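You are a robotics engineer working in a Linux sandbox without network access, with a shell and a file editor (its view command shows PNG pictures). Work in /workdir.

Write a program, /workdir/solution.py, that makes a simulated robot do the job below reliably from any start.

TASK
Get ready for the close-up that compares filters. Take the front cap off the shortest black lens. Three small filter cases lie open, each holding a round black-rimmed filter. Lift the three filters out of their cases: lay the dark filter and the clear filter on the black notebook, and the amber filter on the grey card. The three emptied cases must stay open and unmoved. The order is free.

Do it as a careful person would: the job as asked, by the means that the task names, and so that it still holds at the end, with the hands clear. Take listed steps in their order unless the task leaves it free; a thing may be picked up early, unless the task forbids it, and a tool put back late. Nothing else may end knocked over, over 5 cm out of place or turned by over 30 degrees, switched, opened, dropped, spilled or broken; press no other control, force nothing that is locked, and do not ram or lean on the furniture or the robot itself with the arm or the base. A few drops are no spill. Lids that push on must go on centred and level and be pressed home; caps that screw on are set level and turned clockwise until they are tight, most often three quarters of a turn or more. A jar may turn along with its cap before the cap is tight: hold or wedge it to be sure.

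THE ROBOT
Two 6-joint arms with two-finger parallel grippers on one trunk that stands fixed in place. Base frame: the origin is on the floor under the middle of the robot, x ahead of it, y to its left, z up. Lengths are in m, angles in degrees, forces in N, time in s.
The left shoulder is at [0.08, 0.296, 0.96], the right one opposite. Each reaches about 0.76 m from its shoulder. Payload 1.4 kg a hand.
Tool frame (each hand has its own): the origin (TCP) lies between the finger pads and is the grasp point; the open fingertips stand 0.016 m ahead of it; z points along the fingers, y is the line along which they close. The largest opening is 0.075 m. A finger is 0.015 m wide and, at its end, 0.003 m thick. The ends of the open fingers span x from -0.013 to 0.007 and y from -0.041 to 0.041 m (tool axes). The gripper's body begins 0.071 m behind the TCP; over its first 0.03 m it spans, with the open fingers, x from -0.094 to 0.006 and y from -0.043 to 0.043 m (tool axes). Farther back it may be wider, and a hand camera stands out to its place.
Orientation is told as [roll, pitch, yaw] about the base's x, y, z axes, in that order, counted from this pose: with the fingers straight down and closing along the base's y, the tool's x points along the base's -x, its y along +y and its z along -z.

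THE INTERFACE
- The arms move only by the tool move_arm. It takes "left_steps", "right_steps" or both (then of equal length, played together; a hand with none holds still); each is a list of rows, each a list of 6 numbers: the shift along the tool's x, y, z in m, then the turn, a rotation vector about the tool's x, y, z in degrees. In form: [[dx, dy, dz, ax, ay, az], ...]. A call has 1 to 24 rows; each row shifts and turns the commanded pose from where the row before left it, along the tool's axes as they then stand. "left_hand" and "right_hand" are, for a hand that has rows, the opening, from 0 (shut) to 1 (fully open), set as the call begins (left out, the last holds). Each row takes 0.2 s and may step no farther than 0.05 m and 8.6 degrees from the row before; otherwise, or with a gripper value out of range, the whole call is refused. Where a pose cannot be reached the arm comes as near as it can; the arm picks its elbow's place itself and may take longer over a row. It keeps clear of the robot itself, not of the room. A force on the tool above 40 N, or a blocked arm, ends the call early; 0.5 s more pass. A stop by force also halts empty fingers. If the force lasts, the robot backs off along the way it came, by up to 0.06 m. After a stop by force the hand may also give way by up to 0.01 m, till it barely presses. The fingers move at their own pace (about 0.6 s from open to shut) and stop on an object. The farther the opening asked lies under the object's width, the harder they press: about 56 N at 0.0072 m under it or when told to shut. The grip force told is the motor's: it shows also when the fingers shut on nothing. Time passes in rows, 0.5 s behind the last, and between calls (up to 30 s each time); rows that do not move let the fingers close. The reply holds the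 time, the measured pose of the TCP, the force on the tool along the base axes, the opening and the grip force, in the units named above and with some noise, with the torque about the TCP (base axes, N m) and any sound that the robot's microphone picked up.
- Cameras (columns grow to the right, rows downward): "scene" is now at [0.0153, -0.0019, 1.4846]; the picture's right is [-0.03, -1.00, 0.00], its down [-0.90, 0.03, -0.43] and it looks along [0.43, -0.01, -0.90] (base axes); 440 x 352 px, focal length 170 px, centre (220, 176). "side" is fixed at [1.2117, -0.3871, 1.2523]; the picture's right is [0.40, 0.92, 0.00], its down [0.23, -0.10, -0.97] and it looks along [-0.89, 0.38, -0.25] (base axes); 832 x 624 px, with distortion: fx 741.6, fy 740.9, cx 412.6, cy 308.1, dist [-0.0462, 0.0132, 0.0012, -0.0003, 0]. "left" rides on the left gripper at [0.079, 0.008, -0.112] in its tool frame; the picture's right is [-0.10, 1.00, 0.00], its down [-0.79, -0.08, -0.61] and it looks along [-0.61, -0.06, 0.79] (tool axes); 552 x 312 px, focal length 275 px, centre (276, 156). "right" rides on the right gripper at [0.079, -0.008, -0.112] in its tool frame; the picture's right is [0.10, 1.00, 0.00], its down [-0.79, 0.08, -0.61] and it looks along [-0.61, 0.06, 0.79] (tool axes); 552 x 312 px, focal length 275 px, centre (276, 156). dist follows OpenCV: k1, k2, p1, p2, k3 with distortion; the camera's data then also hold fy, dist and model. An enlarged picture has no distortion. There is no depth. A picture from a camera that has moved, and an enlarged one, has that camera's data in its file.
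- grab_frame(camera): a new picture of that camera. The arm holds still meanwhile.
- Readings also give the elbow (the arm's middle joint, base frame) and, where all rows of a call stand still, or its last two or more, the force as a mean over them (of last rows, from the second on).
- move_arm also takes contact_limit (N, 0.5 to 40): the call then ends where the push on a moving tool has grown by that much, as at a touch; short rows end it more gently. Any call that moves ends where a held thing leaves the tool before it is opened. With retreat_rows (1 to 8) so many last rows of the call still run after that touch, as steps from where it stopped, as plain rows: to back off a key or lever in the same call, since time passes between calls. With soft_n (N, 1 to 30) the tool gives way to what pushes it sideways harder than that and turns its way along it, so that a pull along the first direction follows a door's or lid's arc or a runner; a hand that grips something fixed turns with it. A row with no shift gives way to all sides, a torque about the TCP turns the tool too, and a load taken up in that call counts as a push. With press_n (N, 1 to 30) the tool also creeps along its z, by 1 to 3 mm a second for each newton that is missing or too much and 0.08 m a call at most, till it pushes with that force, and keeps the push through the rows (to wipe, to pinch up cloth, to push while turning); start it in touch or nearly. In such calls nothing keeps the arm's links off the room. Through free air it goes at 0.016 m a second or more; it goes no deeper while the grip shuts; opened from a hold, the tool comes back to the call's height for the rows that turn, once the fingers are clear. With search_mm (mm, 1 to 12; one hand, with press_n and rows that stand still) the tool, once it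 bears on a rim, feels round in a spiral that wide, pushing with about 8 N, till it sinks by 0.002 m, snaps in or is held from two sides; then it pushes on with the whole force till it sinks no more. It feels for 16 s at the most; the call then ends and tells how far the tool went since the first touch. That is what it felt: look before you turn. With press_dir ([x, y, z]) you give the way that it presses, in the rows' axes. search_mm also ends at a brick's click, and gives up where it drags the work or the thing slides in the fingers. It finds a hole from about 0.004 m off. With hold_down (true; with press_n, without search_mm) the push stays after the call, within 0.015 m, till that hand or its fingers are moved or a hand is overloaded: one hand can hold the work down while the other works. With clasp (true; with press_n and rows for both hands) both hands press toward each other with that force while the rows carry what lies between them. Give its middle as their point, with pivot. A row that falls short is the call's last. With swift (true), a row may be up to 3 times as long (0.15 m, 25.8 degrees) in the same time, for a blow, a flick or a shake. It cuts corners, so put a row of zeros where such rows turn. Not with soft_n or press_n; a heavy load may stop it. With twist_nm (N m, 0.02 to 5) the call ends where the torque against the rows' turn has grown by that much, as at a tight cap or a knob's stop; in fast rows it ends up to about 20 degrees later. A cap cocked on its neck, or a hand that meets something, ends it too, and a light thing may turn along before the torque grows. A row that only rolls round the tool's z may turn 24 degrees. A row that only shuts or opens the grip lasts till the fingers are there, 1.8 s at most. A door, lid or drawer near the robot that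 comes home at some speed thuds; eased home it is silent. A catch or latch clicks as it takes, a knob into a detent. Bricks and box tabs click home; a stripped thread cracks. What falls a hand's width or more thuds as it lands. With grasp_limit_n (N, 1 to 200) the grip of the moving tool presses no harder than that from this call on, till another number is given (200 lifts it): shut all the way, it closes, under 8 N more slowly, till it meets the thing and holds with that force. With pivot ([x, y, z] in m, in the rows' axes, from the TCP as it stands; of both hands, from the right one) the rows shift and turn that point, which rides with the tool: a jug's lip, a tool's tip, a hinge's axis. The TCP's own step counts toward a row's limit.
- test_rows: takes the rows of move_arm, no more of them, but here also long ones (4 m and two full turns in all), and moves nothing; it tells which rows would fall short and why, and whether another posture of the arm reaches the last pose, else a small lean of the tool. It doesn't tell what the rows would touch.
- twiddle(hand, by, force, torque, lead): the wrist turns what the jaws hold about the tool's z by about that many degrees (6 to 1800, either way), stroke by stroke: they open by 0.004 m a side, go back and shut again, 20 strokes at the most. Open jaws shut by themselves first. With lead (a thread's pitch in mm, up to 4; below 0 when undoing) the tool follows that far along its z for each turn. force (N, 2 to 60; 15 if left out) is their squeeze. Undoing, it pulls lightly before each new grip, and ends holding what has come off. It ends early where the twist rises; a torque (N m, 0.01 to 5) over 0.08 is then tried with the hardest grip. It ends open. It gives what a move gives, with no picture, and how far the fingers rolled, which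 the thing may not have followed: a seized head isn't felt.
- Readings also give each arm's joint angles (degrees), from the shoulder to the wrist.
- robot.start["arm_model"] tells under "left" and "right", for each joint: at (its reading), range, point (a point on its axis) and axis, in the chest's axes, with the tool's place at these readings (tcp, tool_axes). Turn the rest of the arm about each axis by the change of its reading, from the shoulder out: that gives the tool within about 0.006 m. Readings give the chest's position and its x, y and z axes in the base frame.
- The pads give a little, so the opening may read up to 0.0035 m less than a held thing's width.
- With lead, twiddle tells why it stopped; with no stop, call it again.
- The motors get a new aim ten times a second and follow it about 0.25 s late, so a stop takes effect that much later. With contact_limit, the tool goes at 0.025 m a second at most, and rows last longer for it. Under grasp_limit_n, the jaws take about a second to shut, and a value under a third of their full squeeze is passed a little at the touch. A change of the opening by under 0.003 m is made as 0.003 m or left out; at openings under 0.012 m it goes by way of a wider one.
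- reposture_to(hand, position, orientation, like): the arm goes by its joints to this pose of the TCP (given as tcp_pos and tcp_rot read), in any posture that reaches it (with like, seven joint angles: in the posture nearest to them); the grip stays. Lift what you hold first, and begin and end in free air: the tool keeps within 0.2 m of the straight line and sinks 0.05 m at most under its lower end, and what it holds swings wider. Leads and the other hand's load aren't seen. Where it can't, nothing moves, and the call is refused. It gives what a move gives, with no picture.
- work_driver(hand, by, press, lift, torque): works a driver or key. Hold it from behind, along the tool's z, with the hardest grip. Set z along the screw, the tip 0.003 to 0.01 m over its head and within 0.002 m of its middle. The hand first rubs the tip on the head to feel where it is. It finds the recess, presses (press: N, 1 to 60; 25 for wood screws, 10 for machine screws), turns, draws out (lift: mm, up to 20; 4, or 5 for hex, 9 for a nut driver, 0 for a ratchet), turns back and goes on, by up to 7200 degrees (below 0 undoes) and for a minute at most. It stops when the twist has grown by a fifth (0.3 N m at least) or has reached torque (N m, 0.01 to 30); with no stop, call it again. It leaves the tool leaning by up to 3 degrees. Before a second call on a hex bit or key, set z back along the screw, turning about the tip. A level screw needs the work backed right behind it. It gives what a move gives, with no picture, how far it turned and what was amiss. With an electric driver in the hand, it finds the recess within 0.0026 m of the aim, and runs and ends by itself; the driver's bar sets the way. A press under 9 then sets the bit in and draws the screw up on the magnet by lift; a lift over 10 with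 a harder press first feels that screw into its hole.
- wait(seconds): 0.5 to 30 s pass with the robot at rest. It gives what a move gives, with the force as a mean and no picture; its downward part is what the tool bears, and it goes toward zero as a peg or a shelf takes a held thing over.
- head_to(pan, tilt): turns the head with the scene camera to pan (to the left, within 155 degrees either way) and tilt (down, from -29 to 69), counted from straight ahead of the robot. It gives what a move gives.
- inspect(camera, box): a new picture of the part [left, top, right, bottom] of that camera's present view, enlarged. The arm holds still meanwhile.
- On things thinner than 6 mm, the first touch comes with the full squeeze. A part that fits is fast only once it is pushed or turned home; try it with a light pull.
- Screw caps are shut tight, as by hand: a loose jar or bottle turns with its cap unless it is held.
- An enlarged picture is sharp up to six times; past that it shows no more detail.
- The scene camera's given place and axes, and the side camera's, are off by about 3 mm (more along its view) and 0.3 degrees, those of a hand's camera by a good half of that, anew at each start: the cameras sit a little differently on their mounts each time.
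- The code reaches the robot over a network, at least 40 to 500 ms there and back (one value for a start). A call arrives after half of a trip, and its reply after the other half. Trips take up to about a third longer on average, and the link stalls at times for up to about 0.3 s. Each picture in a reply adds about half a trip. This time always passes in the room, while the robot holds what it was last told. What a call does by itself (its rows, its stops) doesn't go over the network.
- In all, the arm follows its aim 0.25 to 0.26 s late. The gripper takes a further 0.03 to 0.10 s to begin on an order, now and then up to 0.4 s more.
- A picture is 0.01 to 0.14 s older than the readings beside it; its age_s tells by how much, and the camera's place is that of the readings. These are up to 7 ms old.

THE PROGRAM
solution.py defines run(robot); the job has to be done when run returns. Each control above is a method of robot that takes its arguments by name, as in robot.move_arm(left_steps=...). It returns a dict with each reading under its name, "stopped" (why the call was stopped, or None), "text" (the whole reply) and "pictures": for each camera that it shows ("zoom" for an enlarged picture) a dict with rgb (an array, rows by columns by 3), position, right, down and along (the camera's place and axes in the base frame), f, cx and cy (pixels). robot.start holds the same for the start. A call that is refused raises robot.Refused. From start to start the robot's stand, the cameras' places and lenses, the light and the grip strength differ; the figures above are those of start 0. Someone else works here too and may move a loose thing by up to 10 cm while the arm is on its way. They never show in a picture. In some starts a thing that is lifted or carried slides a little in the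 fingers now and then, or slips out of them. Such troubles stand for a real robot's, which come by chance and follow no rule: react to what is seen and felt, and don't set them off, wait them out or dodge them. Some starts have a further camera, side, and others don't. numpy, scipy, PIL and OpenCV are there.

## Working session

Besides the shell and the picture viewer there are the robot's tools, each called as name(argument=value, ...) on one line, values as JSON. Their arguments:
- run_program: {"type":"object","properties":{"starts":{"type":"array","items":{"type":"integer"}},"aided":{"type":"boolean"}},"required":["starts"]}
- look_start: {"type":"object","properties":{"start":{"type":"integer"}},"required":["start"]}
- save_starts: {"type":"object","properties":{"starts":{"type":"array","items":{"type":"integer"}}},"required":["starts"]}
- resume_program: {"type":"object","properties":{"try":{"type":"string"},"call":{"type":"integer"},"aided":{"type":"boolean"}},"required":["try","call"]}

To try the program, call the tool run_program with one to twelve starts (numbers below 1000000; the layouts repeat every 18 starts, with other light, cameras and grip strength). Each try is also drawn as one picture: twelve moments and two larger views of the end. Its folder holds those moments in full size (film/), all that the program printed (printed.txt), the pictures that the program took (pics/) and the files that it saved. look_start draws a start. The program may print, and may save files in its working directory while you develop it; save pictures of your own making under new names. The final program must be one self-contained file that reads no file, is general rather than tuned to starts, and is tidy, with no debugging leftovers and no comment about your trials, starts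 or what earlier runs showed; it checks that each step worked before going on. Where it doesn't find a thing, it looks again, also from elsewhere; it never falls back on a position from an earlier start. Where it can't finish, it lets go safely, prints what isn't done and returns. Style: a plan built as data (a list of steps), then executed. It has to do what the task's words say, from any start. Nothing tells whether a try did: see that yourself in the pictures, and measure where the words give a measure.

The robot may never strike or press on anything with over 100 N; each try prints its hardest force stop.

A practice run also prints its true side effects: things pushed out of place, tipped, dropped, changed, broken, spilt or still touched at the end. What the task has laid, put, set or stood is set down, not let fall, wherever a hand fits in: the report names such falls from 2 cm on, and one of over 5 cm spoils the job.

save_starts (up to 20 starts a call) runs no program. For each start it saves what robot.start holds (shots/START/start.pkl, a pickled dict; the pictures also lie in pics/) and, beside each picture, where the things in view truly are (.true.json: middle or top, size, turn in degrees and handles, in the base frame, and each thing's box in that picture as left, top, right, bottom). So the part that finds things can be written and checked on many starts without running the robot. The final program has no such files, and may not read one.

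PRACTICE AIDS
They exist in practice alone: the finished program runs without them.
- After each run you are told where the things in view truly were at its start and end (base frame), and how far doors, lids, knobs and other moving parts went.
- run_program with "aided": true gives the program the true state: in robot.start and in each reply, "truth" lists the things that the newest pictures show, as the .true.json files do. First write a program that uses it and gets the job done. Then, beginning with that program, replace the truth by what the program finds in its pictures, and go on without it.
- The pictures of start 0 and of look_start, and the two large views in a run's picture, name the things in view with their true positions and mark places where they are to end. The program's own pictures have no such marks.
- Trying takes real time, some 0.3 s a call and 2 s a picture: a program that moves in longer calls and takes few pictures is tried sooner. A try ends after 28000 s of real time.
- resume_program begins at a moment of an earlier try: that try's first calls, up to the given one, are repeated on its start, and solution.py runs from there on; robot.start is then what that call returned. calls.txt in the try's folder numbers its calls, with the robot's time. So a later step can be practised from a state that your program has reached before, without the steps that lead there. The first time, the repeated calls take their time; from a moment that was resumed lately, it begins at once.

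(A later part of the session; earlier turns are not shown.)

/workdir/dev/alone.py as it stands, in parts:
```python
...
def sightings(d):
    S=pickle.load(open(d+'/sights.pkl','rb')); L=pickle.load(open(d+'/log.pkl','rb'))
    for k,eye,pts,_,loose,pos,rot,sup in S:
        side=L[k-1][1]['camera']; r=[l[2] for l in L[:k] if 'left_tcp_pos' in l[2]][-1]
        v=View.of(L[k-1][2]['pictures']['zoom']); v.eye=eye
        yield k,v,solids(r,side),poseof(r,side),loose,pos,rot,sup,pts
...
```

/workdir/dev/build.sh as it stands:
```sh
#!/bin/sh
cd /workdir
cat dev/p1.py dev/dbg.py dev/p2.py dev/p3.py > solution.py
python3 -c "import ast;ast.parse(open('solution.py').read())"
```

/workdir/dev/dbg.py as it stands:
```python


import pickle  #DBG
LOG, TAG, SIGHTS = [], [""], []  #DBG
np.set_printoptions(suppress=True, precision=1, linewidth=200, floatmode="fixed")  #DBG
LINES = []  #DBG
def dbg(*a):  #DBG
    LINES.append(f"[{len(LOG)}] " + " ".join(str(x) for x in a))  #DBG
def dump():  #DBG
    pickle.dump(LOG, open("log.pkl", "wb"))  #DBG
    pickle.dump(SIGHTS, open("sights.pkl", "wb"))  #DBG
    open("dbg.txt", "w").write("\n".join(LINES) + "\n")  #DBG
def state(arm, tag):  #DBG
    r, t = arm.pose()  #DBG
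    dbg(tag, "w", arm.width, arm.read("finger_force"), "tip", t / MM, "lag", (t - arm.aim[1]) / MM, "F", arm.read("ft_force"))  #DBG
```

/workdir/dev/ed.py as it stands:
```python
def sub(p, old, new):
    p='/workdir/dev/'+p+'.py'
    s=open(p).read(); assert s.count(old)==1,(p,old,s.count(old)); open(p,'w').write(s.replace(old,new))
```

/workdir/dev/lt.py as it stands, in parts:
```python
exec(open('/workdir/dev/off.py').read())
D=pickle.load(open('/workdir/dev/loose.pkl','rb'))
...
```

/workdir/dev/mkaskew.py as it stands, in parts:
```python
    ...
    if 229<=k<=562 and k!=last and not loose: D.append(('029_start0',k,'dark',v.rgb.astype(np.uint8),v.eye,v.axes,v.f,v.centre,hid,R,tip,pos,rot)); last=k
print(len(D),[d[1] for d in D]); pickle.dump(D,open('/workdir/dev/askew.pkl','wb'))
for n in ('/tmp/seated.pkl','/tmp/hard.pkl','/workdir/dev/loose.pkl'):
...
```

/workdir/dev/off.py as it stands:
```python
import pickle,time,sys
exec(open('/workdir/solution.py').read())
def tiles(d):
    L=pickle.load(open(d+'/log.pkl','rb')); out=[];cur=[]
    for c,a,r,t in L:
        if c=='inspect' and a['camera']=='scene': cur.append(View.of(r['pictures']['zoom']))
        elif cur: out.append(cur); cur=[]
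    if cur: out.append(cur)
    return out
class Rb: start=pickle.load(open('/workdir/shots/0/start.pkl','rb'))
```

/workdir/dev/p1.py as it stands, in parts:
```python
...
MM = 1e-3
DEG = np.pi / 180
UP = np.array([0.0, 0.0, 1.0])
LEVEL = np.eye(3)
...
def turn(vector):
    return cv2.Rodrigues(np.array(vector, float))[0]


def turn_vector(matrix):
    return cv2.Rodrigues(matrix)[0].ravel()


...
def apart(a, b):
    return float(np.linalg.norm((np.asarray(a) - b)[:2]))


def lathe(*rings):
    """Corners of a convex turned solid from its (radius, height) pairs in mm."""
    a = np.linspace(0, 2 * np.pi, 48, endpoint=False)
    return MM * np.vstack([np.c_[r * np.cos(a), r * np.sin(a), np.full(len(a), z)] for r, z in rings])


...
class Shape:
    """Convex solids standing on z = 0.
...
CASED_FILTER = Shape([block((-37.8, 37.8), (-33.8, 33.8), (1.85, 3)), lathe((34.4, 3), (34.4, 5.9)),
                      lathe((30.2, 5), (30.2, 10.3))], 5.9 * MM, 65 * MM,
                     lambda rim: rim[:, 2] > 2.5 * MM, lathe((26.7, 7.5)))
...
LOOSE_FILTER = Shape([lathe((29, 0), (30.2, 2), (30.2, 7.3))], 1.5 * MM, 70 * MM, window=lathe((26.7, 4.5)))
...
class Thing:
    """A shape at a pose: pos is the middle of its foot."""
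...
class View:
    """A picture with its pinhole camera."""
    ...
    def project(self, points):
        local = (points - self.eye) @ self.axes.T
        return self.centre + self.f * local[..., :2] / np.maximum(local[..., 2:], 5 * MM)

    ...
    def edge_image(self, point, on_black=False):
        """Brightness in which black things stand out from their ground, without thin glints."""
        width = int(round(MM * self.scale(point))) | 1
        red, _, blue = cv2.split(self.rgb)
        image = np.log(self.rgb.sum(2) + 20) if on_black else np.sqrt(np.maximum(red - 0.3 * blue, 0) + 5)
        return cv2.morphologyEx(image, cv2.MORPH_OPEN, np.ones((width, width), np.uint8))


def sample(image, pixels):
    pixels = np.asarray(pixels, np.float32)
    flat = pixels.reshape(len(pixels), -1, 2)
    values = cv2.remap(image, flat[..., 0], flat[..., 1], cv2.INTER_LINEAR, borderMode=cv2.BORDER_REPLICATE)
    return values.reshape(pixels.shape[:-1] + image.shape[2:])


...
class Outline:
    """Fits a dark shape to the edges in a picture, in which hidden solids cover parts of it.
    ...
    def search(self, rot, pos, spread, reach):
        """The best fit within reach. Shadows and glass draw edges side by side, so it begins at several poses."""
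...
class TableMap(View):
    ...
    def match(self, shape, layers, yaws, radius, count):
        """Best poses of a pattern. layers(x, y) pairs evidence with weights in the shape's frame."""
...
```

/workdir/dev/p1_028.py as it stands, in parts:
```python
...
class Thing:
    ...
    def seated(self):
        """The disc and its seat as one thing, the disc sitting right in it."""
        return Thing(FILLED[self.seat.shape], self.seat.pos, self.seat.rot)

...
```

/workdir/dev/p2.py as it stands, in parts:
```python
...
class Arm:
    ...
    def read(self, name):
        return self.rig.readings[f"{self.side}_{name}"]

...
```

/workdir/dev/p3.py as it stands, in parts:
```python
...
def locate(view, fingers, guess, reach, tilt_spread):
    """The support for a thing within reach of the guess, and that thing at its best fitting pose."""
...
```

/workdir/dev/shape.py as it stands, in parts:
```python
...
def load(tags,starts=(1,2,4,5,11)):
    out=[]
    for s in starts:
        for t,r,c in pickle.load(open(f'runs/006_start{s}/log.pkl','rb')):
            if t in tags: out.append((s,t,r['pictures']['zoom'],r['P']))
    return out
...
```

View /tmp/m.png

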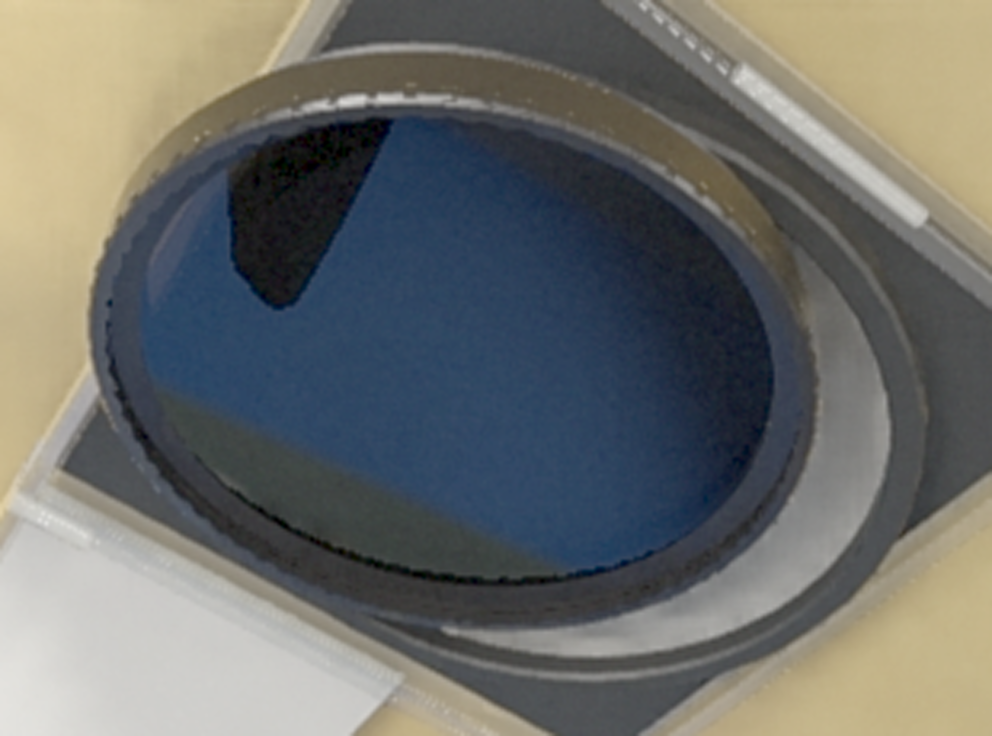

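```bash
cd /workdir; cat > dev/bench.py <<'E'
import sys,os; A=sys.argv[1:]; sys.argv=['x']
exec(open('/workdir/dev/off.py').read())
dbg=lambda *a:None
class O2(Outline):
    W=1.0; EITHER=False; RINGS=[]
    def points(self, rot, pos, spacing=1.5*MM, occluded=True):
        p,n,e=Outline.points(self,rot,pos,spacing,occluded); self.isw=e
        if self.RINGS:
            sh=self.shape
            for r in self.RINGS:
                self.shape=Shape([],window=r); p2,n2,e2=Outline.points(self,rot,pos,spacing,occluded); self.shape=sh
                near=(p2@rot.T)@(self.view.eye-pos)>0
                p,n,e=np.vstack([p,p2[near]]),np.vstack([n,n2[near]]),np.r_[e,e2[near]]; self.isw=np.r_[self.isw,np.zeros(near.sum(),bool)]
        if self.EITHER==1: e=e|True
        if self.EITHER==2: e=e|(p[:,2]<3*MM)
        return p,n,e
    def support(self, rot, pos):
        points, normals, either = self.points(rot, pos)
        if len(points) < 20: return 0.0
        slope = sample(self.fine, self.view.project(points @ rot.T + pos))
        strength = np.linalg.norm(slope, axis=1) + 1e-9
        along = (slope * normals).sum(1) / strength
        return float(np.average(along ** 8 * (either | (along > 0)) * strength / (strength + self.faint),weights=np.where(self.isw,self.W,1)))
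def draw(v,o,r,p,txt):
    im=np.ascontiguousarray((255*(v.rgb/255)**.55).astype(np.uint8)[...,::-1])
    for q in v.project(o.points(r,p,2.5*MM)[0]@r.T+p): cv2.circle(im,tuple(int(round(x)) for x in q),1,(0,0,255),-1)
    cv2.putText(im,txt,(3,14),0,.5,(255,0,0),1); return im
def sheet(ims,n=3,s=0.66):
    ims=[cv2.resize(i,None,fx=s,fy=s,interpolation=cv2.INTER_AREA) for i in ims]
    while len(ims)%n: ims.append(ims[0]*0)
    cv2.imwrite('/tmp/m.png',np.vstack([np.hstack(ims[i:i+n]) for i in range(0,len(ims),n)]))
WIN=Shape([],window=LOOSE_FILTER.window)
E
cat > /tmp/b1.py <<'E'
exec(open('/workdir/dev/bench.py').read())
D=pickle.load(open('/workdir/dev/askew.pkl','rb'))[::4]
for name,W,E,RG in [('base',1,0,[]),('w2',2,0,[]),('either',1,1,[]),('near',1,2,[]),('near w2',2,2,[]),('near top',1,2,[lathe((30.2,6))])]:
    O2.W,O2.EITHER,O2.RINGS=W,E,RG; out=[]; t=time.time()
    for d,k,kd,rgb,eye,axes,f,c,hid,R,tip,pos,rot in D:
        v=View(np.float32(rgb),eye,axes,f,c); im=v.edge_image(pos,True)
        o=O2(v,im,LOOSE_FILTER,pos,hid)
        r2,p2,s2=o.search(turn([-1*DEG,-3*DEG,0]),pos+6*MM*UP,[10*MM]*3+[10*DEG]*2+[1e-5],20*MM)
        out.append((s2,Outline(v,im,WIN,pos,hid).support(r2,p2)))
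    out=np.array(out); print(name,round(time.time()-t),'s\n  sup',(out[:,0]*100).astype(int),'\n  win',(out[:,1]*100).astype(int))
E
python /tmp/b1.py
```

```text
base 17 s
  sup [72 63 62 58 63 60 71 62 63 62 59 57 67 63 60 69 61 70 63 67 64 59 60 60 66] 
  win [82 42 46 40 71 64 81 46 68 45 63 41 76 46 39 71 45 78 47 74 73 43 46 38 45]
w2 17 s
  sup [75 56 65 64 66 61 74 68 65 65 60 57 70 67 65 70 64 72 58 70 66 64 56 63 65] 
  win [82 43 69 67 73 64 81 73 68 69 63 59 76 73 67 71 67 78 48 74 73 68 57 66 74]
either 17 s
  sup [82 79 74 59 74 73 81 77 75 76 69 72 78 76 72 75 61 81 78 71 75 73 74 60 79] 
  win [81 77 69 44 72 67 81 74 70 72 64 65 76 73 66 76 47 79 73 75 73 67 71 39 83]
near 17 s
  sup [82 80 76 58 73 73 81 77 78 78 69 73 78 76 77 74 76 81 79 71 75 77 73 75 79] 
  win [81 78 73 44 72 68 80 74 75 75 64 68 76 73 73 71 71 78 76 75 73 75 68 70 82]
near w2 17 s
  sup [82 79 75 71 73 71 81 76 77 77 67 72 78 75 76 75 74 80 78 72 75 77 72 56 80] 
  win [82 78 73 68 72 68 86 74 75 75 64 68 80 73 73 76 71 78 76 75 73 75 69 59 82]
near top 22 s
  sup [77 75 73 70 69 69 77 75 72 72 62 70 73 72 74 70 71 78 76 70 73 72 69 73 76] 
  win [82 80 76 68 64 67 81 77 71 73 63 68 72 74 74 71 71 79 80 70 77 72 67 70 79]
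```

```bash
cd /workdir; cat > /tmp/mk2.py <<'E'
import sys; sys.argv=['x']
exec(open('/workdir/dev/alone.py').read())
D=pickle.load(open('/workdir/dev/loose.pkl','rb'))
for d in ('029_start0','029_start2','029_start4','029_start5'):
    S=list(sightings('/workdir/runs/'+d)); ks=[s[0] for s in S]
    for k,v,hid,(R,tip),loose,pos,rot,sup,pts in S:
        if loose and ks.count(k)==1: D.append((d,k,'',v.rgb.astype(np.uint8),v.eye,v.axes,v.f,v.centre,hid,R,tip,pos,rot))
print(len(D)); pickle.dump(D,open('/workdir/dev/loose2.pkl','wb'))
E
python /tmp/mk2.py
cat > /tmp/b2.py <<'E'
exec(open('/workdir/dev/bench.py').read())
D=pickle.load(open('/workdir/dev/loose2.pkl','rb')); res={}
for name,W,E,RG in [('base',1,0,[]),('near',1,2,[]),('near top',1,2,[lathe((30.2,6))])]:
    O2.W,O2.EITHER,O2.RINGS=W,E,RG; out=[]; t=time.time()
    for d,k,kd,rgb,eye,axes,f,c,hid,R,tip,pos,rot in D:
        v=View(np.float32(rgb),eye,axes,f,c); im=v.edge_image(pos,True)
        o=O2(v,im,LOOSE_FILTER,pos,hid)
        r2,p2,s2=o.search(turn([0,3*DEG,0]),pos+[4*MM,-5*MM,2*MM],[10*MM]*3+[10*DEG]*2+[1e-5],25*MM)
        out.append((s2,Outline(v,im,WIN,pos,hid).support(r2,p2),p2+r2[:,2]*5*MM,r2))
    res[name]=out
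for i,d in enumerate(D):
    b=res['base'][i]
    print(i,d[0][4:],d[1],' | '.join(f"{o[i][0]:.2f} {o[i][1]:.2f} {(o[i][2]-b[2])/MM} {turn_vector(o[i][3])[:2]/DEG}" for o in res.values()).replace('[0.0 0.0 0.0]',''))
pickle.dump(res,open('/tmp/b2.pkl','wb'))
E
python /tmp/b2.py
```

```text
56
0 start0 219 0.81 0.72  [-2.9 -2.0] | 0.80 0.71 [-0.2  0.1  0.3] [-2.5 -2.0] | 0.74 0.72 [ 0.2 -0.1 -0.3] [-3.6 -1.7]
1 start0 222 0.73 0.63  [-2.5 -2.2] | 0.73 0.63 [ 0.0 -0.0 -0.0] [-2.4 -2.4] | 0.70 0.62 [0.0 0.1 0.0] [-2.7 -2.2]
2 start0 224 0.79 0.75  [-2.7 -2.0] | 0.79 0.75 [ 0.0  0.0 -0.0] [-2.8 -2.0] | 0.73 0.75 [-0.3  0.1  0.3] [-2.7 -1.7]
3 start0 228 0.78 0.76  [-2.8 -2.0] | 0.78 0.76 [-0.0  0.0  0.0] [-2.7 -2.0] | 0.71 0.76 [-0.3  0.1  0.3] [-2.9 -1.6]
4 start0 242 0.88 0.88  [ 7.5 -2.5] | 0.88 0.88  [ 7.5 -2.5] | 0.82 0.88 [-0.3 -0.3  0.4] [ 7.3 -2.2]
5 start0 245 0.84 0.81  [ 8.2 -2.7] | 0.84 0.81  [ 8.2 -2.7] | 0.79 0.80 [-0.3 -0.3  0.4] [ 7.9 -2.3]
6 start0 247 0.83 0.80  [ 8.2 -2.8] | 0.83 0.80  [ 8.2 -2.8] | 0.77 0.79 [-0.2 -0.2  0.3] [ 8.0 -2.5]
7 start0 251 0.79 0.72  [ 8.5 -2.5] | 0.79 0.72 [-0.1 -0.2  0.3] [ 8.1 -2.7] | 0.72 0.71 [-0.3 -0.4  0.5] [ 8.0 -2.4]
8 start0 257 0.87 0.87  [ 6.6 -3.7] | 0.87 0.87  [ 6.6 -3.7] | 0.81 0.86 [-0.2 -0.3  0.4] [ 6.5 -3.3]
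9 start0 260 0.81 0.74  [ 6.4 -3.7] | 0.81 0.74  [ 6.4 -3.7] | 0.75 0.74 [-0.2 -0.2  0.3] [ 6.2 -3.5]
10 start0 262 0.80 0.73  [ 6.4 -3.6] | 0.80 0.73  [ 6.4 -3.6] | 0.74 0.72 [-0.3 -0.3  0.3] [ 6.2 -3.3]
11 start4 157 0.74 0.66  [-9.7  0.9] | 0.75 0.67 [ 0.7 -1.1 -1.0] [-10.7   0.3] | 0.72 0.66 [ 0.3 -0.4 -0.4] [-10.0   0.6]
12 start4 160 0.75 0.76  [-10.4   0.6] | 0.76 0.73 [-0.0 -0.2 -0.3] [-10.2   1.3] | 0.67 0.74 [-0.1  0.1 -0.1] [-10.0   1.2]
13 start4 239 0.75 0.63  [-10.0   0.6] | 0.75 0.63 [-0.1  0.1  0.1] [-9.9  0.7] | 0.72 0.64 [0.0 0.2 0.2] [-9.9  0.5]
14 start4 242 0.82 0.82  [-9.9  2.7] | 0.81 0.82 [-0.0  0.1  0.0] [-9.8  2.8] | 0.73 0.82 [-0.1  0.2  0.2] [-9.5  2.8]
15 start4 244 0.83 0.85  [-10.1   2.4] | 0.83 0.86 [-0.1  0.1  0.1] [-10.2   2.4] | 0.74 0.86 [-0.0  0.2  0.3] [-10.1   2.7]
16 start4 246 0.83 0.85  [-10.5   2.4] | 0.83 0.86 [ 0.0 -0.1 -0.1] [-10.7   2.0] | 0.72 0.84 [-0.2  0.3  0.1] [-9.5  2.5]
17 start4 251 0.82 0.83  [-10.0   2.7] | 0.82 0.83 [ 0.0  0.0 -0.0] [-10.0   2.7] | 0.71 0.85 [0.0 0.1 0.2] [-10.2   2.2]
18 start4 307 0.75 0.63  [-10.2   0.8] | 0.75 0.63 [ 0.0 -0.1 -0.1] [-10.2   0.7] | 0.72 0.64 [-0.0  0.2  0.2] [-9.9  0.5]
19 start4 310 0.82 0.82  [-9.7  2.8] | 0.81 0.83 [-0.0  0.0  0.0] [-9.5  2.5] | 0.73 0.83 [-0.1  0.2  0.3] [-9.4  2.6]
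20 start4 381 0.80 0.79  [-10.2   2.3] | 0.80 0.78 [-0.2  0.2  0.2] [-10.3   2.5] | 0.72 0.71 [ 2.2 -2.5 -1.8] [-11.1   2.0]
21 start4 384 0.77 0.72  [-10.3   1.4] | 0.77 0.72 [ 0.1 -0.1 -0.1] [-10.3   1.4] | 0.71 0.71 [ 0.1  0.0 -0.0] [-10.3   1.4]
22 start4 386 0.83 0.86  [-10.3   2.5] | 0.83 0.86 [-0.2  0.1  0.1] [-10.2   2.6] | 0.71 0.83 [-0.2  0.3  0.2] [-10.2   2.8]
23 start4 390 0.80 0.81  [-10.5   2.4] | 0.80 0.80 [-0.1  0.0  0.0] [-10.4   2.4] | 0.71 0.78 [-0.2  0.3  0.2] [-10.3   3.0]
24 start5 429 0.64 0.61  [-1.3  3.8] | 0.67 0.60 [-0.1  0.1  0.2] [-1.3  3.9] | 0.66 0.62 [-0.5  0.4  0.7] [-1.2  4.0]
25 start5 432 0.72 0.80  [0.3 4.3] | 0.75 0.80 [ 0.1 -0.0 -0.1] [0.1 4.4] | 0.60 0.52 [ 4.7 -4.2 -6.5] [2.8 0.5]
26 start5 434 0.74 0.85  [-0.6  5.0] | 0.76 0.84 [ 0.1 -0.0 -0.1] [-0.7  5.0] | 0.72 0.83 [ 0.2  0.1 -0.3] [0.0 4.5]
27 start5 439 0.73 0.85  [-0.7  5.1] | 0.75 0.84 [ 0.2 -0.0 -0.3] [-0.5  4.9] | 0.64 0.70 [ 2.0 -1.1 -2.6] [-0.7  3.6]
28 start5 443 0.66 0.65  [0.5 4.3] | 0.68 0.64 [ 0.5 -0.1 -0.8] [0.0 3.9] | 0.67 0.64 [ 0.0  0.1 -0.0] [0.5 4.0]
29 start5 446 0.74 0.85  [-0.8  5.2] | 0.76 0.85 [-0.0  0.0  0.0] [-0.8  5.3] | 0.65 0.73 [ 1.9 -1.2 -2.6] [-0.6  3.6]
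30 start5 493 0.64 0.61  [-0.6  4.0] | 0.65 0.58 [ 0.4 -0.1 -0.6] [-1.1  4.0] | 0.63 0.58 [ 0.6 -0.2 -0.9] [-1.2  3.7]
31 start5 496 0.48 0.47  [-12.4  11.6] | 0.50 0.47 [ 0.2 -0.1 -0.6] [-13.0  11.2] | 0.47 0.44 [-1.8  0.1  1.5] [-10.8  11.0]
32 start5 498 0.59 0.56  [-1.1 -0.5] | 0.55 0.31 [ 4.7  0.1 -1.1] [-0.5  5.1] | 0.56 0.32 [1.2 0.0 0.6] [-0.7  3.1]
33 start5 518 0.66 0.65  [-0.2  4.3] | 0.67 0.63 [ 0.6 -0.2 -0.7] [-0.7  4.1] | 0.66 0.66 [-0.0  0.1  0.0] [-0.3  4.1]
34 start5 521 0.75 0.81  [0.0 4.6] | 0.77 0.81 [-0.0 -0.0  0.0] [-0.1  4.6] | 0.63 0.53 [ 5.4 -4.5 -7.8] [ 2.0 -0.2]
35 start5 584 0.64 0.60  [-1.0  3.5] | 0.66 0.59 [ 0.2  0.0 -0.2] [-1.1  3.5] | 0.64 0.58 [-0.2  0.6  0.4] [-1.9  4.0]
36 start5 587 0.76 0.84  [-0.1  4.8] | 0.79 0.84 [ 0.0 -0.0 -0.1] [-0.3  4.8] | 0.76 0.81 [ 0.4 -0.0 -0.6] [0.2 4.4]
37 start5 650 0.64 0.62  [-0.5  4.1] | 0.68 0.61 [ 0.5 -0.2 -0.7] [-1.0  4.0] | 0.66 0.62 [ 0.0  0.1 -0.0] [-0.6  4.0]
38 start5 716 0.63 0.61  [-0.8  3.4] | 0.67 0.61 [-0.0  0.2  0.2] [-1.3  3.6] | 0.65 0.62 [-0.3  0.4  0.5] [-1.5  3.8]
39 start5 780 0.57 0.28  [2.4 6.3] | 0.66 0.57 [-6.8  4.3  5.7] [-1.1  3.7] | 0.64 0.57 [-6.8  4.5  5.8] [-1.5  3.8]
40 start5 783 0.74 0.84  [-0.1  4.9] | 0.79 0.86 [-0.2  0.0  0.2] [-0.5  5.1] | 0.62 0.56 [ 5.4 -4.1 -7.4] [0.8 0.2]
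41 start5 179 0.85 0.79  [-2.3  5.3] | 0.85 0.79 [-0.0  0.0  0.0] [-2.3  5.3] | 0.79 0.79 [-0.2  0.1  0.1] [-1.9  5.2]
42 start5 182 0.86 0.86  [-2.2  4.8] | 0.86 0.86 [ 0.0 -0.0 -0.1] [-2.3  4.9] | 0.80 0.86 [-0.1 -0.1  0.0] [-2.0  4.7]
43 start5 184 0.83 0.84  [-2.2  5.1] | 0.83 0.84 [-0.0  0.1  0.0] [-2.1  5.1] | 0.77 0.84 [-0.3 -0.0  0.1] [-2.1  5.1]
44 start5 193 0.82 0.83  [-2.5  5.2] | 0.82 0.84 [-0.5  0.0  0.3] [-2.2  5.5] | 0.76 0.85 [-1.4  0.1  0.9] [-1.6  5.8]
45 start5 224 0.86 0.80  [-3.2  5.0] | 0.87 0.80 [ 0.3 -0.0 -0.3] [-3.2  4.9] | 0.82 0.78 [ 0.6 -0.0 -0.6] [-2.4  4.8]
46 start5 227 0.85 0.84  [-2.9  4.6] | 0.85 0.84 [-0.1 -0.0  0.1] [-3.0  4.6] | 0.80 0.84 [ 0.0 -0.1  0.0] [-2.6  4.5]
47 start5 229 0.85 0.86  [-2.9  4.6] | 0.85 0.86 [ 0.2 -0.1 -0.2] [-2.8  4.5] | 0.80 0.86 [ 0.1 -0.0 -0.1] [-2.6  4.3]
48 start5 231 0.83 0.82  [-2.9  4.6] | 0.83 0.82 [-0.1 -0.0  0.0] [-2.9  4.6] | 0.77 0.81 [-0.1 -0.1  0.1] [-2.4  4.4]
49 start5 239 0.82 0.85  [-2.8  5.0] | 0.82 0.85  [-2.8  5.0] | 0.76 0.85 [-0.2  0.0  0.2] [-2.7  5.1]
50 start5 270 0.83 0.78  [-2.7  5.0] | 0.83 0.78 [-0.2  0.1  0.2] [-2.5  5.1] | 0.78 0.78 [-0.1  0.0  0.1] [-2.2  5.0]
51 start5 273 0.30 0.43  [10.6 11.0] | 0.54 0.68 [13.1  3.8  5.1] [ 0.9 27.0] | 0.32 0.46 [  3.6  13.5 -18.6] [ 2.7 20.2]
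52 start5 322 0.88 0.83  [-3.1  4.7] | 0.88 0.84 [-0.1 -0.0  0.1] [-3.2  4.7] | 0.83 0.83 [-0.1  0.0 -0.0] [-2.4  4.7]
53 start5 325 0.88 0.88  [-3.1  4.4] | 0.88 0.88 [-0.1 -0.0  0.1] [-3.0  4.6] | 0.82 0.88 [-0.1 -0.1  0.1] [-2.9  4.4]
54 start5 327 0.84 0.85  [-3.0  4.6] | 0.84 0.85 [ 0.0  0.0 -0.0] [-3.0  4.6] | 0.79 0.85 [-0.2 -0.0  0.1] [-2.6  4.6]
55 start5 335 0.82 0.84  [-3.1  5.1] | 0.82 0.83 [ 0.5  0.0 -0.3] [-3.0  4.6] | 0.75 0.84 [-0.5 -0.0  0.4] [-2.7  5.3]
```

```bash
cd /workdir/dev; python - <<'E'
from ed import sub
sub('p1','''    window is the edge of its glass.
''','''    window is the edge of its glass; below the height of glossy its wall mirrors the table.
''')
sub('p1','''    window: np.ndarray = None
''','''    window: np.ndarray = None
    glossy: float = -1.0
''')
sub('p1','''LOOSE_FILTER = Shape([lathe((29, 0), (30.2, 2), (30.2, 7.3))], 1.5 * MM, 70 * MM, window=lathe((26.7, 4.5)))''',
'''LOOSE_FILTER = Shape([lathe((29, 0), (30.2, 2), (30.2, 7.3))], 1.5 * MM, 70 * MM,
                     window=lathe((26.7, 4.5)), glossy=3 * MM)''')
sub('p1','''    Its silhouette is darker than what lies beyond; the edge of its window may go either way.''',
'''    Its silhouette is darker than what lies beyond; edges of glass and gloss may go either way.''')
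sub('p1','''their normals in the picture, and which are the window's."""''','''their normals in the picture, and which go either way."""''')
sub('p1','''np.full(keep.sum(), part is shape.window)))''','''(part is shape.window) | (rim[keep, 2] < shape.glossy)))''')
E
./build.sh; cd ..; cat > /tmp/b3.py <<'E'
exec(open('/workdir/dev/bench.py').read())
for n,st in (('/tmp/seated.pkl',5),('/tmp/hard.pkl',4),('/workdir/dev/askew.pkl',4)):
  D=pickle.load(open(n,'rb'))[1::st]; print(n); s=''
  for i,(d,k,kd,rgb,eye,axes,f,c,hid,R,tip,pos,rot) in enumerate(D):
    v=View(np.float32(rgb),eye,axes,f,c)
    g=Thing(CASED_FILTER,pos+[3*MM,-4*MM,2*MM],turn(UP*turn_vector(rot)[2]))
    cs,C=locate(v,hid,g,15*MM,3.5*DEG)
    ls,Lo=locate(v,hid,Thing(LOOSE_FILTER,g.pos+5*MM*UP,LEVEL),20*MM,10*DEG)
    s+=f"{d[6:]} {k} {kd[:2]} C{cs:.2f} L{ls:.2f} d{np.linalg.norm(C.face-Lo.face)/MM:4.1f} h{apart(C.face,Lo.face)/MM:4.1f} | "+('\n' if i%3==2 else '')
  print(s)
E
python /tmp/b3.py
```

```text
/tmp/seated.pkl
art0 93 am C0.81 L0.63 d 6.5 h 4.4 | art0 131 cl C0.82 L0.77 d 0.6 h 0.5 | art0 178 da C0.78 L0.70 d 6.9 h 4.1 | 
art0 199 da C0.82 L0.73 d 4.7 h 3.2 | art2 124 am C0.80 L0.64 d 1.7 h 1.0 | art2 146 am C0.82 L0.67 d 2.0 h 1.2 | 
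art2 244 da C0.80 L0.70 d 1.0 h 0.8 | art2 287 am C0.82 L0.73 d 0.3 h 0.3 | art4 90 am C0.82 L0.69 d 1.0 h 0.7 | 
art4 205 da C0.76 L0.73 d 4.4 h 3.2 | art5 110 am C0.80 L0.69 d 1.5 h 1.5 | art5 407 da C0.78 L0.69 d 0.5 h 0.4 | 
art0 42 cl C0.88 L0.77 d 0.5 h 0.2 | art0 66 am C0.83 L0.61 d 8.3 h 4.0 | art0 87 am C0.81 L0.64 d 5.7 h 3.9 | 
art2 14 da C0.77 L0.72 d 2.3 h 1.7 | art2 43 da C0.78 L0.67 d 3.9 h 2.1 | art2 86 am C0.77 L0.66 d 2.1 h 1.4 | 
art4 21 da C0.80 L0.70 d 3.2 h 1.9 | art4 55 cl C0.86 L0.75 d 1.7 h 1.2 | art5 46 am C0.79 L0.68 d 4.8 h 4.0 | 
art1 16 da C0.79 L0.67 d 3.9 h 3.1 | art1 113 da C0.77 L0.69 d 1.5 h 1.3 | art3 22 da C0.79 L0.66 d 6.4 h 5.2 | 
art3 114 am C0.82 L0.70 d 4.3 h 3.5 | art6 65 cl C0.81 L0.75 d 1.0 h 0.7 | 
/tmp/hard.pkl
art2 126 am C0.75 L0.77 d 0.5 h 0.4 | art2 208 cl C0.78 L0.74 d 0.6 h 0.4 | art2 281 am C0.24 L0.25 d38.9 h38.9 | 
art2 308 am C0.77 L0.71 d 4.5 h 4.2 | art4 130 cl C0.82 L0.79 d 0.6 h 0.5 | art4 212 da C0.75 L0.72 d 3.5 h 2.6 | 
art5 148 cl C0.75 L0.72 d 2.5 h 2.0 | art5 164 cl C0.74 L0.74 d 0.9 h 0.6 | art5 176 cl C0.70 L0.69 d 2.6 h 2.2 | 
art5 187 cl C0.71 L0.72 d 2.4 h 2.0 | art5 200 cl C0.69 L0.66 d 3.2 h 3.0 | art5 211 cl C0.72 L0.69 d 1.9 h 1.5 | 
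art5 235 cl C0.75 L0.72 d 0.5 h 0.4 | art5 243 cl C0.71 L0.68 d 1.3 h 1.1 | art5 259 cl C0.77 L0.72 d 0.5 h 0.3 | 
art5 268 cl C0.74 L0.69 d 0.3 h 0.2 | art5 286 cl C0.71 L0.72 d 1.3 h 1.0 | art5 303 cl C0.73 L0.71 d 0.9 h 0.7 | 
art5 324 cl C0.75 L0.72 d 0.3 h 0.1 | art5 332 cl C0.75 L0.72 d 1.1 h 0.9 | art5 351 cl C0.74 L0.71 d 0.5 h 0.5 | 
art5 359 cl C0.73 L0.71 d 1.0 h 0.8 | art5 376 cl C0.75 L0.72 d 0.2 h 0.1 | art5 415 da C0.67 L0.64 d 4.2 h 3.0 | 
art0 114 da C0.80 L0.73 d 0.3 h 0.2 | art2 51 da C0.75 L0.73 d 5.9 h 4.4 | art2 88 am C0.75 L0.70 d 0.8 h 0.6 | 
art5 27 cl C0.77 L0.73 d 0.7 h 0.4 | art5 42 am C0.81 L0.70 d 1.0 h 0.8 | art1 64 cl C0.79 L0.72 d 0.5 h 0.3 | 
art3 60 cl C0.82 L0.74 d 0.7 h 0.5 | art6 61 cl C0.81 L0.73 d 0.3 h 0.2 | 
/workdir/dev/askew.pkl
art0 232 da C0.60 L0.78 d11.0 h10.9 | art0 246 da C0.56 L0.76 d11.0 h10.8 | art0 257 da C0.58 L0.75 d10.6 h10.4 | 
art0 268 da C0.36 L0.69 d18.9 h18.0 | art0 279 da C0.55 L0.70 d13.3 h12.7 | art0 290 da C0.54 L0.72 d16.2 h14.9 | 
art0 312 da C0.61 L0.76 d 6.0 h 4.8 | art0 325 da C0.57 L0.80 d12.4 h12.0 | art0 339 da C0.61 L0.73 d 5.1 h 5.1 | 
art0 350 da C0.58 L0.76 d10.0 h 9.9 | art0 363 da C0.57 L0.61 d 8.6 h 8.6 | art0 375 da C0.55 L0.71 d16.1 h14.9 | 
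art0 394 da C0.61 L0.80 d 5.8 h 5.8 | art0 408 da C0.57 L0.78 d12.5 h11.9 | art0 423 da C0.57 L0.75 d10.5 h10.3 | 
art0 434 da C0.56 L0.73 d17.3 h15.5 | art0 445 da C0.56 L0.74 d11.4 h11.0 | art0 467 da C0.62 L0.78 d10.0 h10.0 | 
art0 481 da C0.59 L0.75 d 4.9 h 4.9 | art0 489 da C0.54 L0.56 d 8.2 h 6.1 | art0 502 da C0.62 L0.78 d10.6 h 6.9 | 
art0 511 da C0.55 L0.70 d11.7 h11.0 | art0 525 da C0.55 L0.75 d12.5 h11.6 | art0 546 da C0.70 L0.81 d10.2 h 6.4 | 
art0 555 da C0.68 L0.79 d 7.4 h 4.6 | 
```

```bash
cd /workdir; cat dev/rests.py; python dev/rests.py 028_start0 028_start2 028_start4 028_start5 029_start0 029_start2 029_start4 029_start5 2>&1 | cut -c1-170 | awk 'NF>3' | head -120
```

```text
# at each rest: offset of TIP by the hover sighting and by the sighting at rest; width before and after shutting
import sys,re; A=sys.argv[1:]; sys.argv=['x']
exec(open('/workdir/dev/alone.py').read())
for d in A:
    L=pickle.load(open(f'/workdir/runs/{d}/log.pkl','rb')); S=pickle.load(open(f'/workdir/runs/{d}/sights.pkl','rb'))
    T=open(f'/workdir/runs/{d}/dbg.txt').read().split('\n')
    for i,l in enumerate(T):
        m=re.match(r'\[(\d+)\]  rest \[(.*)\]',l)
        if not m: continue
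        k=int(m[1]); s1=[s for s in S if s[0]>k]; s0=[s for s in S if s[0]<=k][-1]
        if not s1 or s1[0][0]!=k+1: continue
        side=L[k][1]['camera']; r=L[k-1][2]; R,tip=poseof(r,side); out=[]
        for s in (s0,s1[0]):
            pos,rot=s[5:7]; up=rot[:,2]; left=R[:,1]-up*(R[:,1]@up); left/=np.linalg.norm(left); F=np.c_[np.cross(left,up),left,up]
            out.append(np.r_[(tip-pos)@F/MM,np.arcsin(R[:,1]@up)/DEG])
        z=out[0][2]; base=63 if z>50 else 0 if s0[4] else 5.9
        if float(m[2].split()[2])>6: continue
        sh=[x for x in T[i:i+4] if ' shut ' in x]
        print(d[:3]+d[9:],k,side[0],'L' if s0[4] else 'K' if base==63 else 'C',f'{np.arccos(-R[:,2]@up)/DEG:.0f}',out[0]-[0,0,base,0],out[1]-[0,0,base,0],f"{s1[0][7]:.2f} {r[side+'_gripper_width']*1e3:.1f}",sh and sh[0].split()[3][3:] or '-')
0280 24 r K 55 [ 3.2 -0.4  1.4 -1.3] [ 2.7 -1.1  2.1 -1.3] 0.75 62.9 592
0280 99 r C 20 [-0.7 -0.8  2.3  0.0] [-1.4 -0.9  2.7 -0.0] 0.96 65.8 592
0280 138 l C 25 [-1.9  0.7  3.6 -0.0] [-2.6  0.5  3.5 -0.5] 0.86 66.1 589
0280 171 l C 15 [-2.6 -0.9  2.1  0.0] [-2.0 -1.4  2.4  0.3] 0.92 66.1 623
0280 187 l C 16 [-1.7 -0.6  2.2  0.5] [-1.9 -1.6  2.1  0.6] 0.94 66.1 618
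0280 204 l C 16 [-2.5  0.5  3.2 -0.1] [-2.1  0.2  3.1 -0.2] 0.94 64.7 589
0280 227 l L 12 [-3.2 -1.4  3.4  0.7] [-28.2  24.1   9.8   0.5] 0.93 70.5 -
0280 250 l L 23 [-3.7  0.4  2.7  0.4] [-58.9  -8.5   7.6   9.3] 0.80 68.7 -
0280 273 l L 22 [-4.6  1.1  4.4 -0.7] [-63.6  -6.2   9.7   7.0] 0.86 68.4 -
0282 24 r K 55 [ 1.4 -1.5  0.6 -0.5] [ 1.4 -1.4  1.7 -0.5] 0.61 62.9 -
0282 42 r K 55 [ 1.8 -1.4  1.4 -1.0] [ 1.1 -1.6  2.1 -0.8] 0.62 62.9 -
0282 61 r K 56 [ 1.7  1.1  1.4 -1.5] [ 1.2  0.8  2.3 -1.4] 0.63 62.0 592
0282 138 r C 25 [-3.6  3.5  4.0 -0.9] [-2.4  1.1  3.2 -0.6] 0.89 66.0 -
0282 217 l C 33 [-0.8  2.1  2.6  0.4] [-3.0 -0.2  3.1  0.7] 0.75 66.0 592
0282 251 l C 25 [-2.1  0.5  2.9 -0.5] [-2.1  0.8  3.1 -0.5] 0.91 66.0 589
0282 312 r C 45 [ 1.1 -1.7  2.9  0.2] [ 0.0  0.3  2.4 -0.0] 0.75 64.8 586
0284 28 r K 55 [ 1.3 -0.7  0.9 -0.6] [ 1.1 -0.9  1.7 -0.1] 0.67 62.0 593
0284 96 r C 16 [-2.7 -1.1  2.9 -0.0] [-3.2 -1.3  3.4 -0.0] 0.96 65.9 593
0284 141 l C 28 [0.3 0.6 3.1 1.2] [-0.0  0.6  3.2  1.2] 0.78 65.9 585
0284 211 l C 16 [-3.3  1.1  3.8 -0.1] [-3.1  0.6  4.1  0.0] 0.88 64.7 597
0284 389 l L 33 [-0.2 -1.7  4.2  0.8] [ 50.7 -40.1  13.8  -3.0] 0.98 70.6 -
0285 27 r K 56 [ 2.0 -1.6  1.3 -0.6] [ 2.5 -1.8  1.9 -0.6] 0.62 63.1 -
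0285 42 r K 55 [ 2.3 -0.7  1.4 -0.5] [ 1.8 -0.9  2.0 -0.5] 0.65 63.0 593
0285 115 r C 24 [-1.9  0.8  3.2 -0.3] [-2.5  1.0  3.4 -0.2] 0.93 66.0 588
0285 154 l C 33 [0.3 2.2 2.6 0.6] [-5.4 -1.6  3.7  1.3] 0.63 65.9 621
0285 175 l C 33 [0.2 3.3 2.7 0.8] [-2.1  0.5  2.7  0.7] 0.69 66.0 -
0285 199 l C 33 [-3.4  2.7  1.9  0.9] [-11.8  -0.1   4.2   0.6] 0.74 66.0 -
0285 217 l C 33 [ 1.1 -0.5  6.3  1.9] [-0.0 -3.4  4.6  1.8] 0.68 64.9 -
0285 254 l C 34 [0.4 5.6 4.2 1.1] [1.2 1.1 2.6 1.6] 0.73 65.0 -
0285 272 l C 33 [0.2 1.9 3.1 0.5] [-3.2 -1.4  3.4  0.5] 0.76 64.9 621
0285 293 l C 33 [-0.4  1.5  2.8  0.7] [-3.9 -1.7  2.9  0.5] 0.79 65.9 619
0285 368 l C 33 [2.0 2.8 2.3 0.9] [-0.2  0.4  3.2  0.7] 0.79 65.0 -
0285 384 l C 33 [-2.1 -0.7  1.9  0.4] [-0.0  1.5  4.1 -0.0] 0.76 64.9 583
0285 414 l C 25 [ 2.0 -0.1 -0.0 -1.2] [ 4.0 -2.6  3.9 -1.2] 0.90 66.0 581
0290 29 r K 55 [ 1.4 -1.1  1.4 -0.7] [ 1.5 -1.2  1.6 -0.7] 0.69 62.9 592
0290 100 r C 20 [-1.8  1.2  2.4 -0.5] [-1.1  0.8  2.3 -0.4] 0.78 65.8 594
0290 145 l C 24 [-1.5  0.1  2.6  0.1] [-1.2 -0.9  2.5  0.1] 0.83 66.1 589
0290 178 l C 14 [-2.6  0.4  0.3  0.5] [-4.9 -0.9  1.8  1.0] 0.84 66.1 621
0290 196 l C 16 [-2.7 -0.2  1.7  0.5] [-3.9 -1.0  2.4  0.6] 0.82 66.1 568
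0290 215 l C 17 [-0.5 -0.5  2.3 -0.2] [-1.8 -0.8  3.8 -0.8] 0.83 65.8 577
0290 561 l C 20 [-2.7 -1.3  0.4 -0.8] [-5.3 -2.6  3.1 -0.6] 0.66 64.7 594
0292 30 r K 56 [ 2.8 -1.4  1.1 -0.6] [ 2.6 -0.8  1.5 -0.3] 0.65 62.9 592
0292 97 r C 28 [ 1.5 -0.1  2.6  0.0] [ 0.6 -0.0  2.3  0.0] 0.80 66.0 589
0292 142 l C 32 [-3.1  1.4  3.1 -0.0] [-4.0  0.9  3.2  0.1] 0.76 66.0 589
0292 168 l C 32 [ 0.5  0.5  2.0 -0.3] [-1.0  0.4  1.8 -0.2] 0.77 66.0 58
0292 206 l C 26 [-1.1  0.4  3.1 -0.1] [-1.3  0.5  3.0 -0.1] 0.72 64.8 586
0294 27 r K 56 [ 1.8 -0.5  1.5 -1.1] [ 1.8 -0.7  2.0 -1.0] 0.64 62.0 593
0294 101 r C 20 [-1.5  0.3  2.5  0.0] [-1.6 -1.1  2.5  0.0] 0.80 65.9 593
0294 145 l C 29 [-0.4  0.7  2.5  0.1] [-1.6 -0.1  2.6  0.2] 0.81 65.9 593
0294 182 l C 16 [-1.9 -0.1  0.9  0.1] [-4.0 -0.8  2.4  0.7] 0.82 65.9 62
0294 200 l C 16 [-1.3  0.5  2.5  0.2] [-3.5 -0.2  3.9  0.3] 0.82 64.7 593
0295 26 r K 55 [ 0.2 -1.8  2.3 -0.5] [ 1.0 -2.0  2.2 -0.7] 0.66 63.0 592
0295 100 r C 29 [-1.2  0.7  2.3  0.1] [-1.5  1.3  2.2  0.2] 0.82 66.1 592
0295 143 l C 32 [-1.1  1.1  2.4  0.2] [-2.3  0.2  2.9  0.3] 0.74 66.0 591
0295 192 l L 32 [-1.0  1.3  3.1 -0.2] [-2.4  0.3  2.9  0.0] 0.82 68.9 591
0295 238 l L 32 [-3.2  0.3  2.4 -0.3] [-4.1 -0.1  2.1 -0.2] 0.81 69.0 592
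0295 293 l C 30 [ 0.3  1.0  3.7 -0.3] [-1.5  2.2  3.8 -0.2] 0.69 66.0 588
0295 334 l L 32 [-1.1  0.5  2.7 -0.5] [-1.7  0.0  2.5 -0.4] 0.82 70.7 596
```

```bash
cd /workdir; python - <<'E'
import re,glob
for d in sorted(glob.glob('runs/02[5-9]_start*')):
    up=None; s=''
    try: T=open(d+'/dbg.txt')
    except: continue
    for l in T:
        m=re.match(r'\[(\d+)\]  (up|over|shut) w \S+ \S+ tip \[(.*?)\] lag \[(.*?)\]',l)
        if not m: continue
        z=float(m[3].split()[2])
        if m[2]=='up': up=z
        elif m[2]=='shut': up=None; z0=z
        elif up: s+=f' ({up-z0:.0f}, {z-up:+.0f})'; up=None
    print(d[5:],s)
E
```

```text
025_start1 
025_start3 
025_start6 
026_start0 
026_start2 
026_start4 
026_start5 
028_start0  (24, +11) (26, -5) (23, +9)
028_start2  (28, +8) (31, +9) (31, +1) (23, +5)
028_start4  (25, +6) (27, -7) (32, +0) (12, +7)
028_start5  (27, +9) (24, -6)
029_start0  (25, +10) (25, -1) (28, +5) (28, +5)
029_start2  (25, -7) (28, +1) (34, +1)
029_start4  (24, +6) (28, -4) (26, +8) (26, +7)
029_start5  (25, +10) (28, -4) (22, -11) (41, -17) (31, -1) (31, +8) (30, +2) (39, +8)
```

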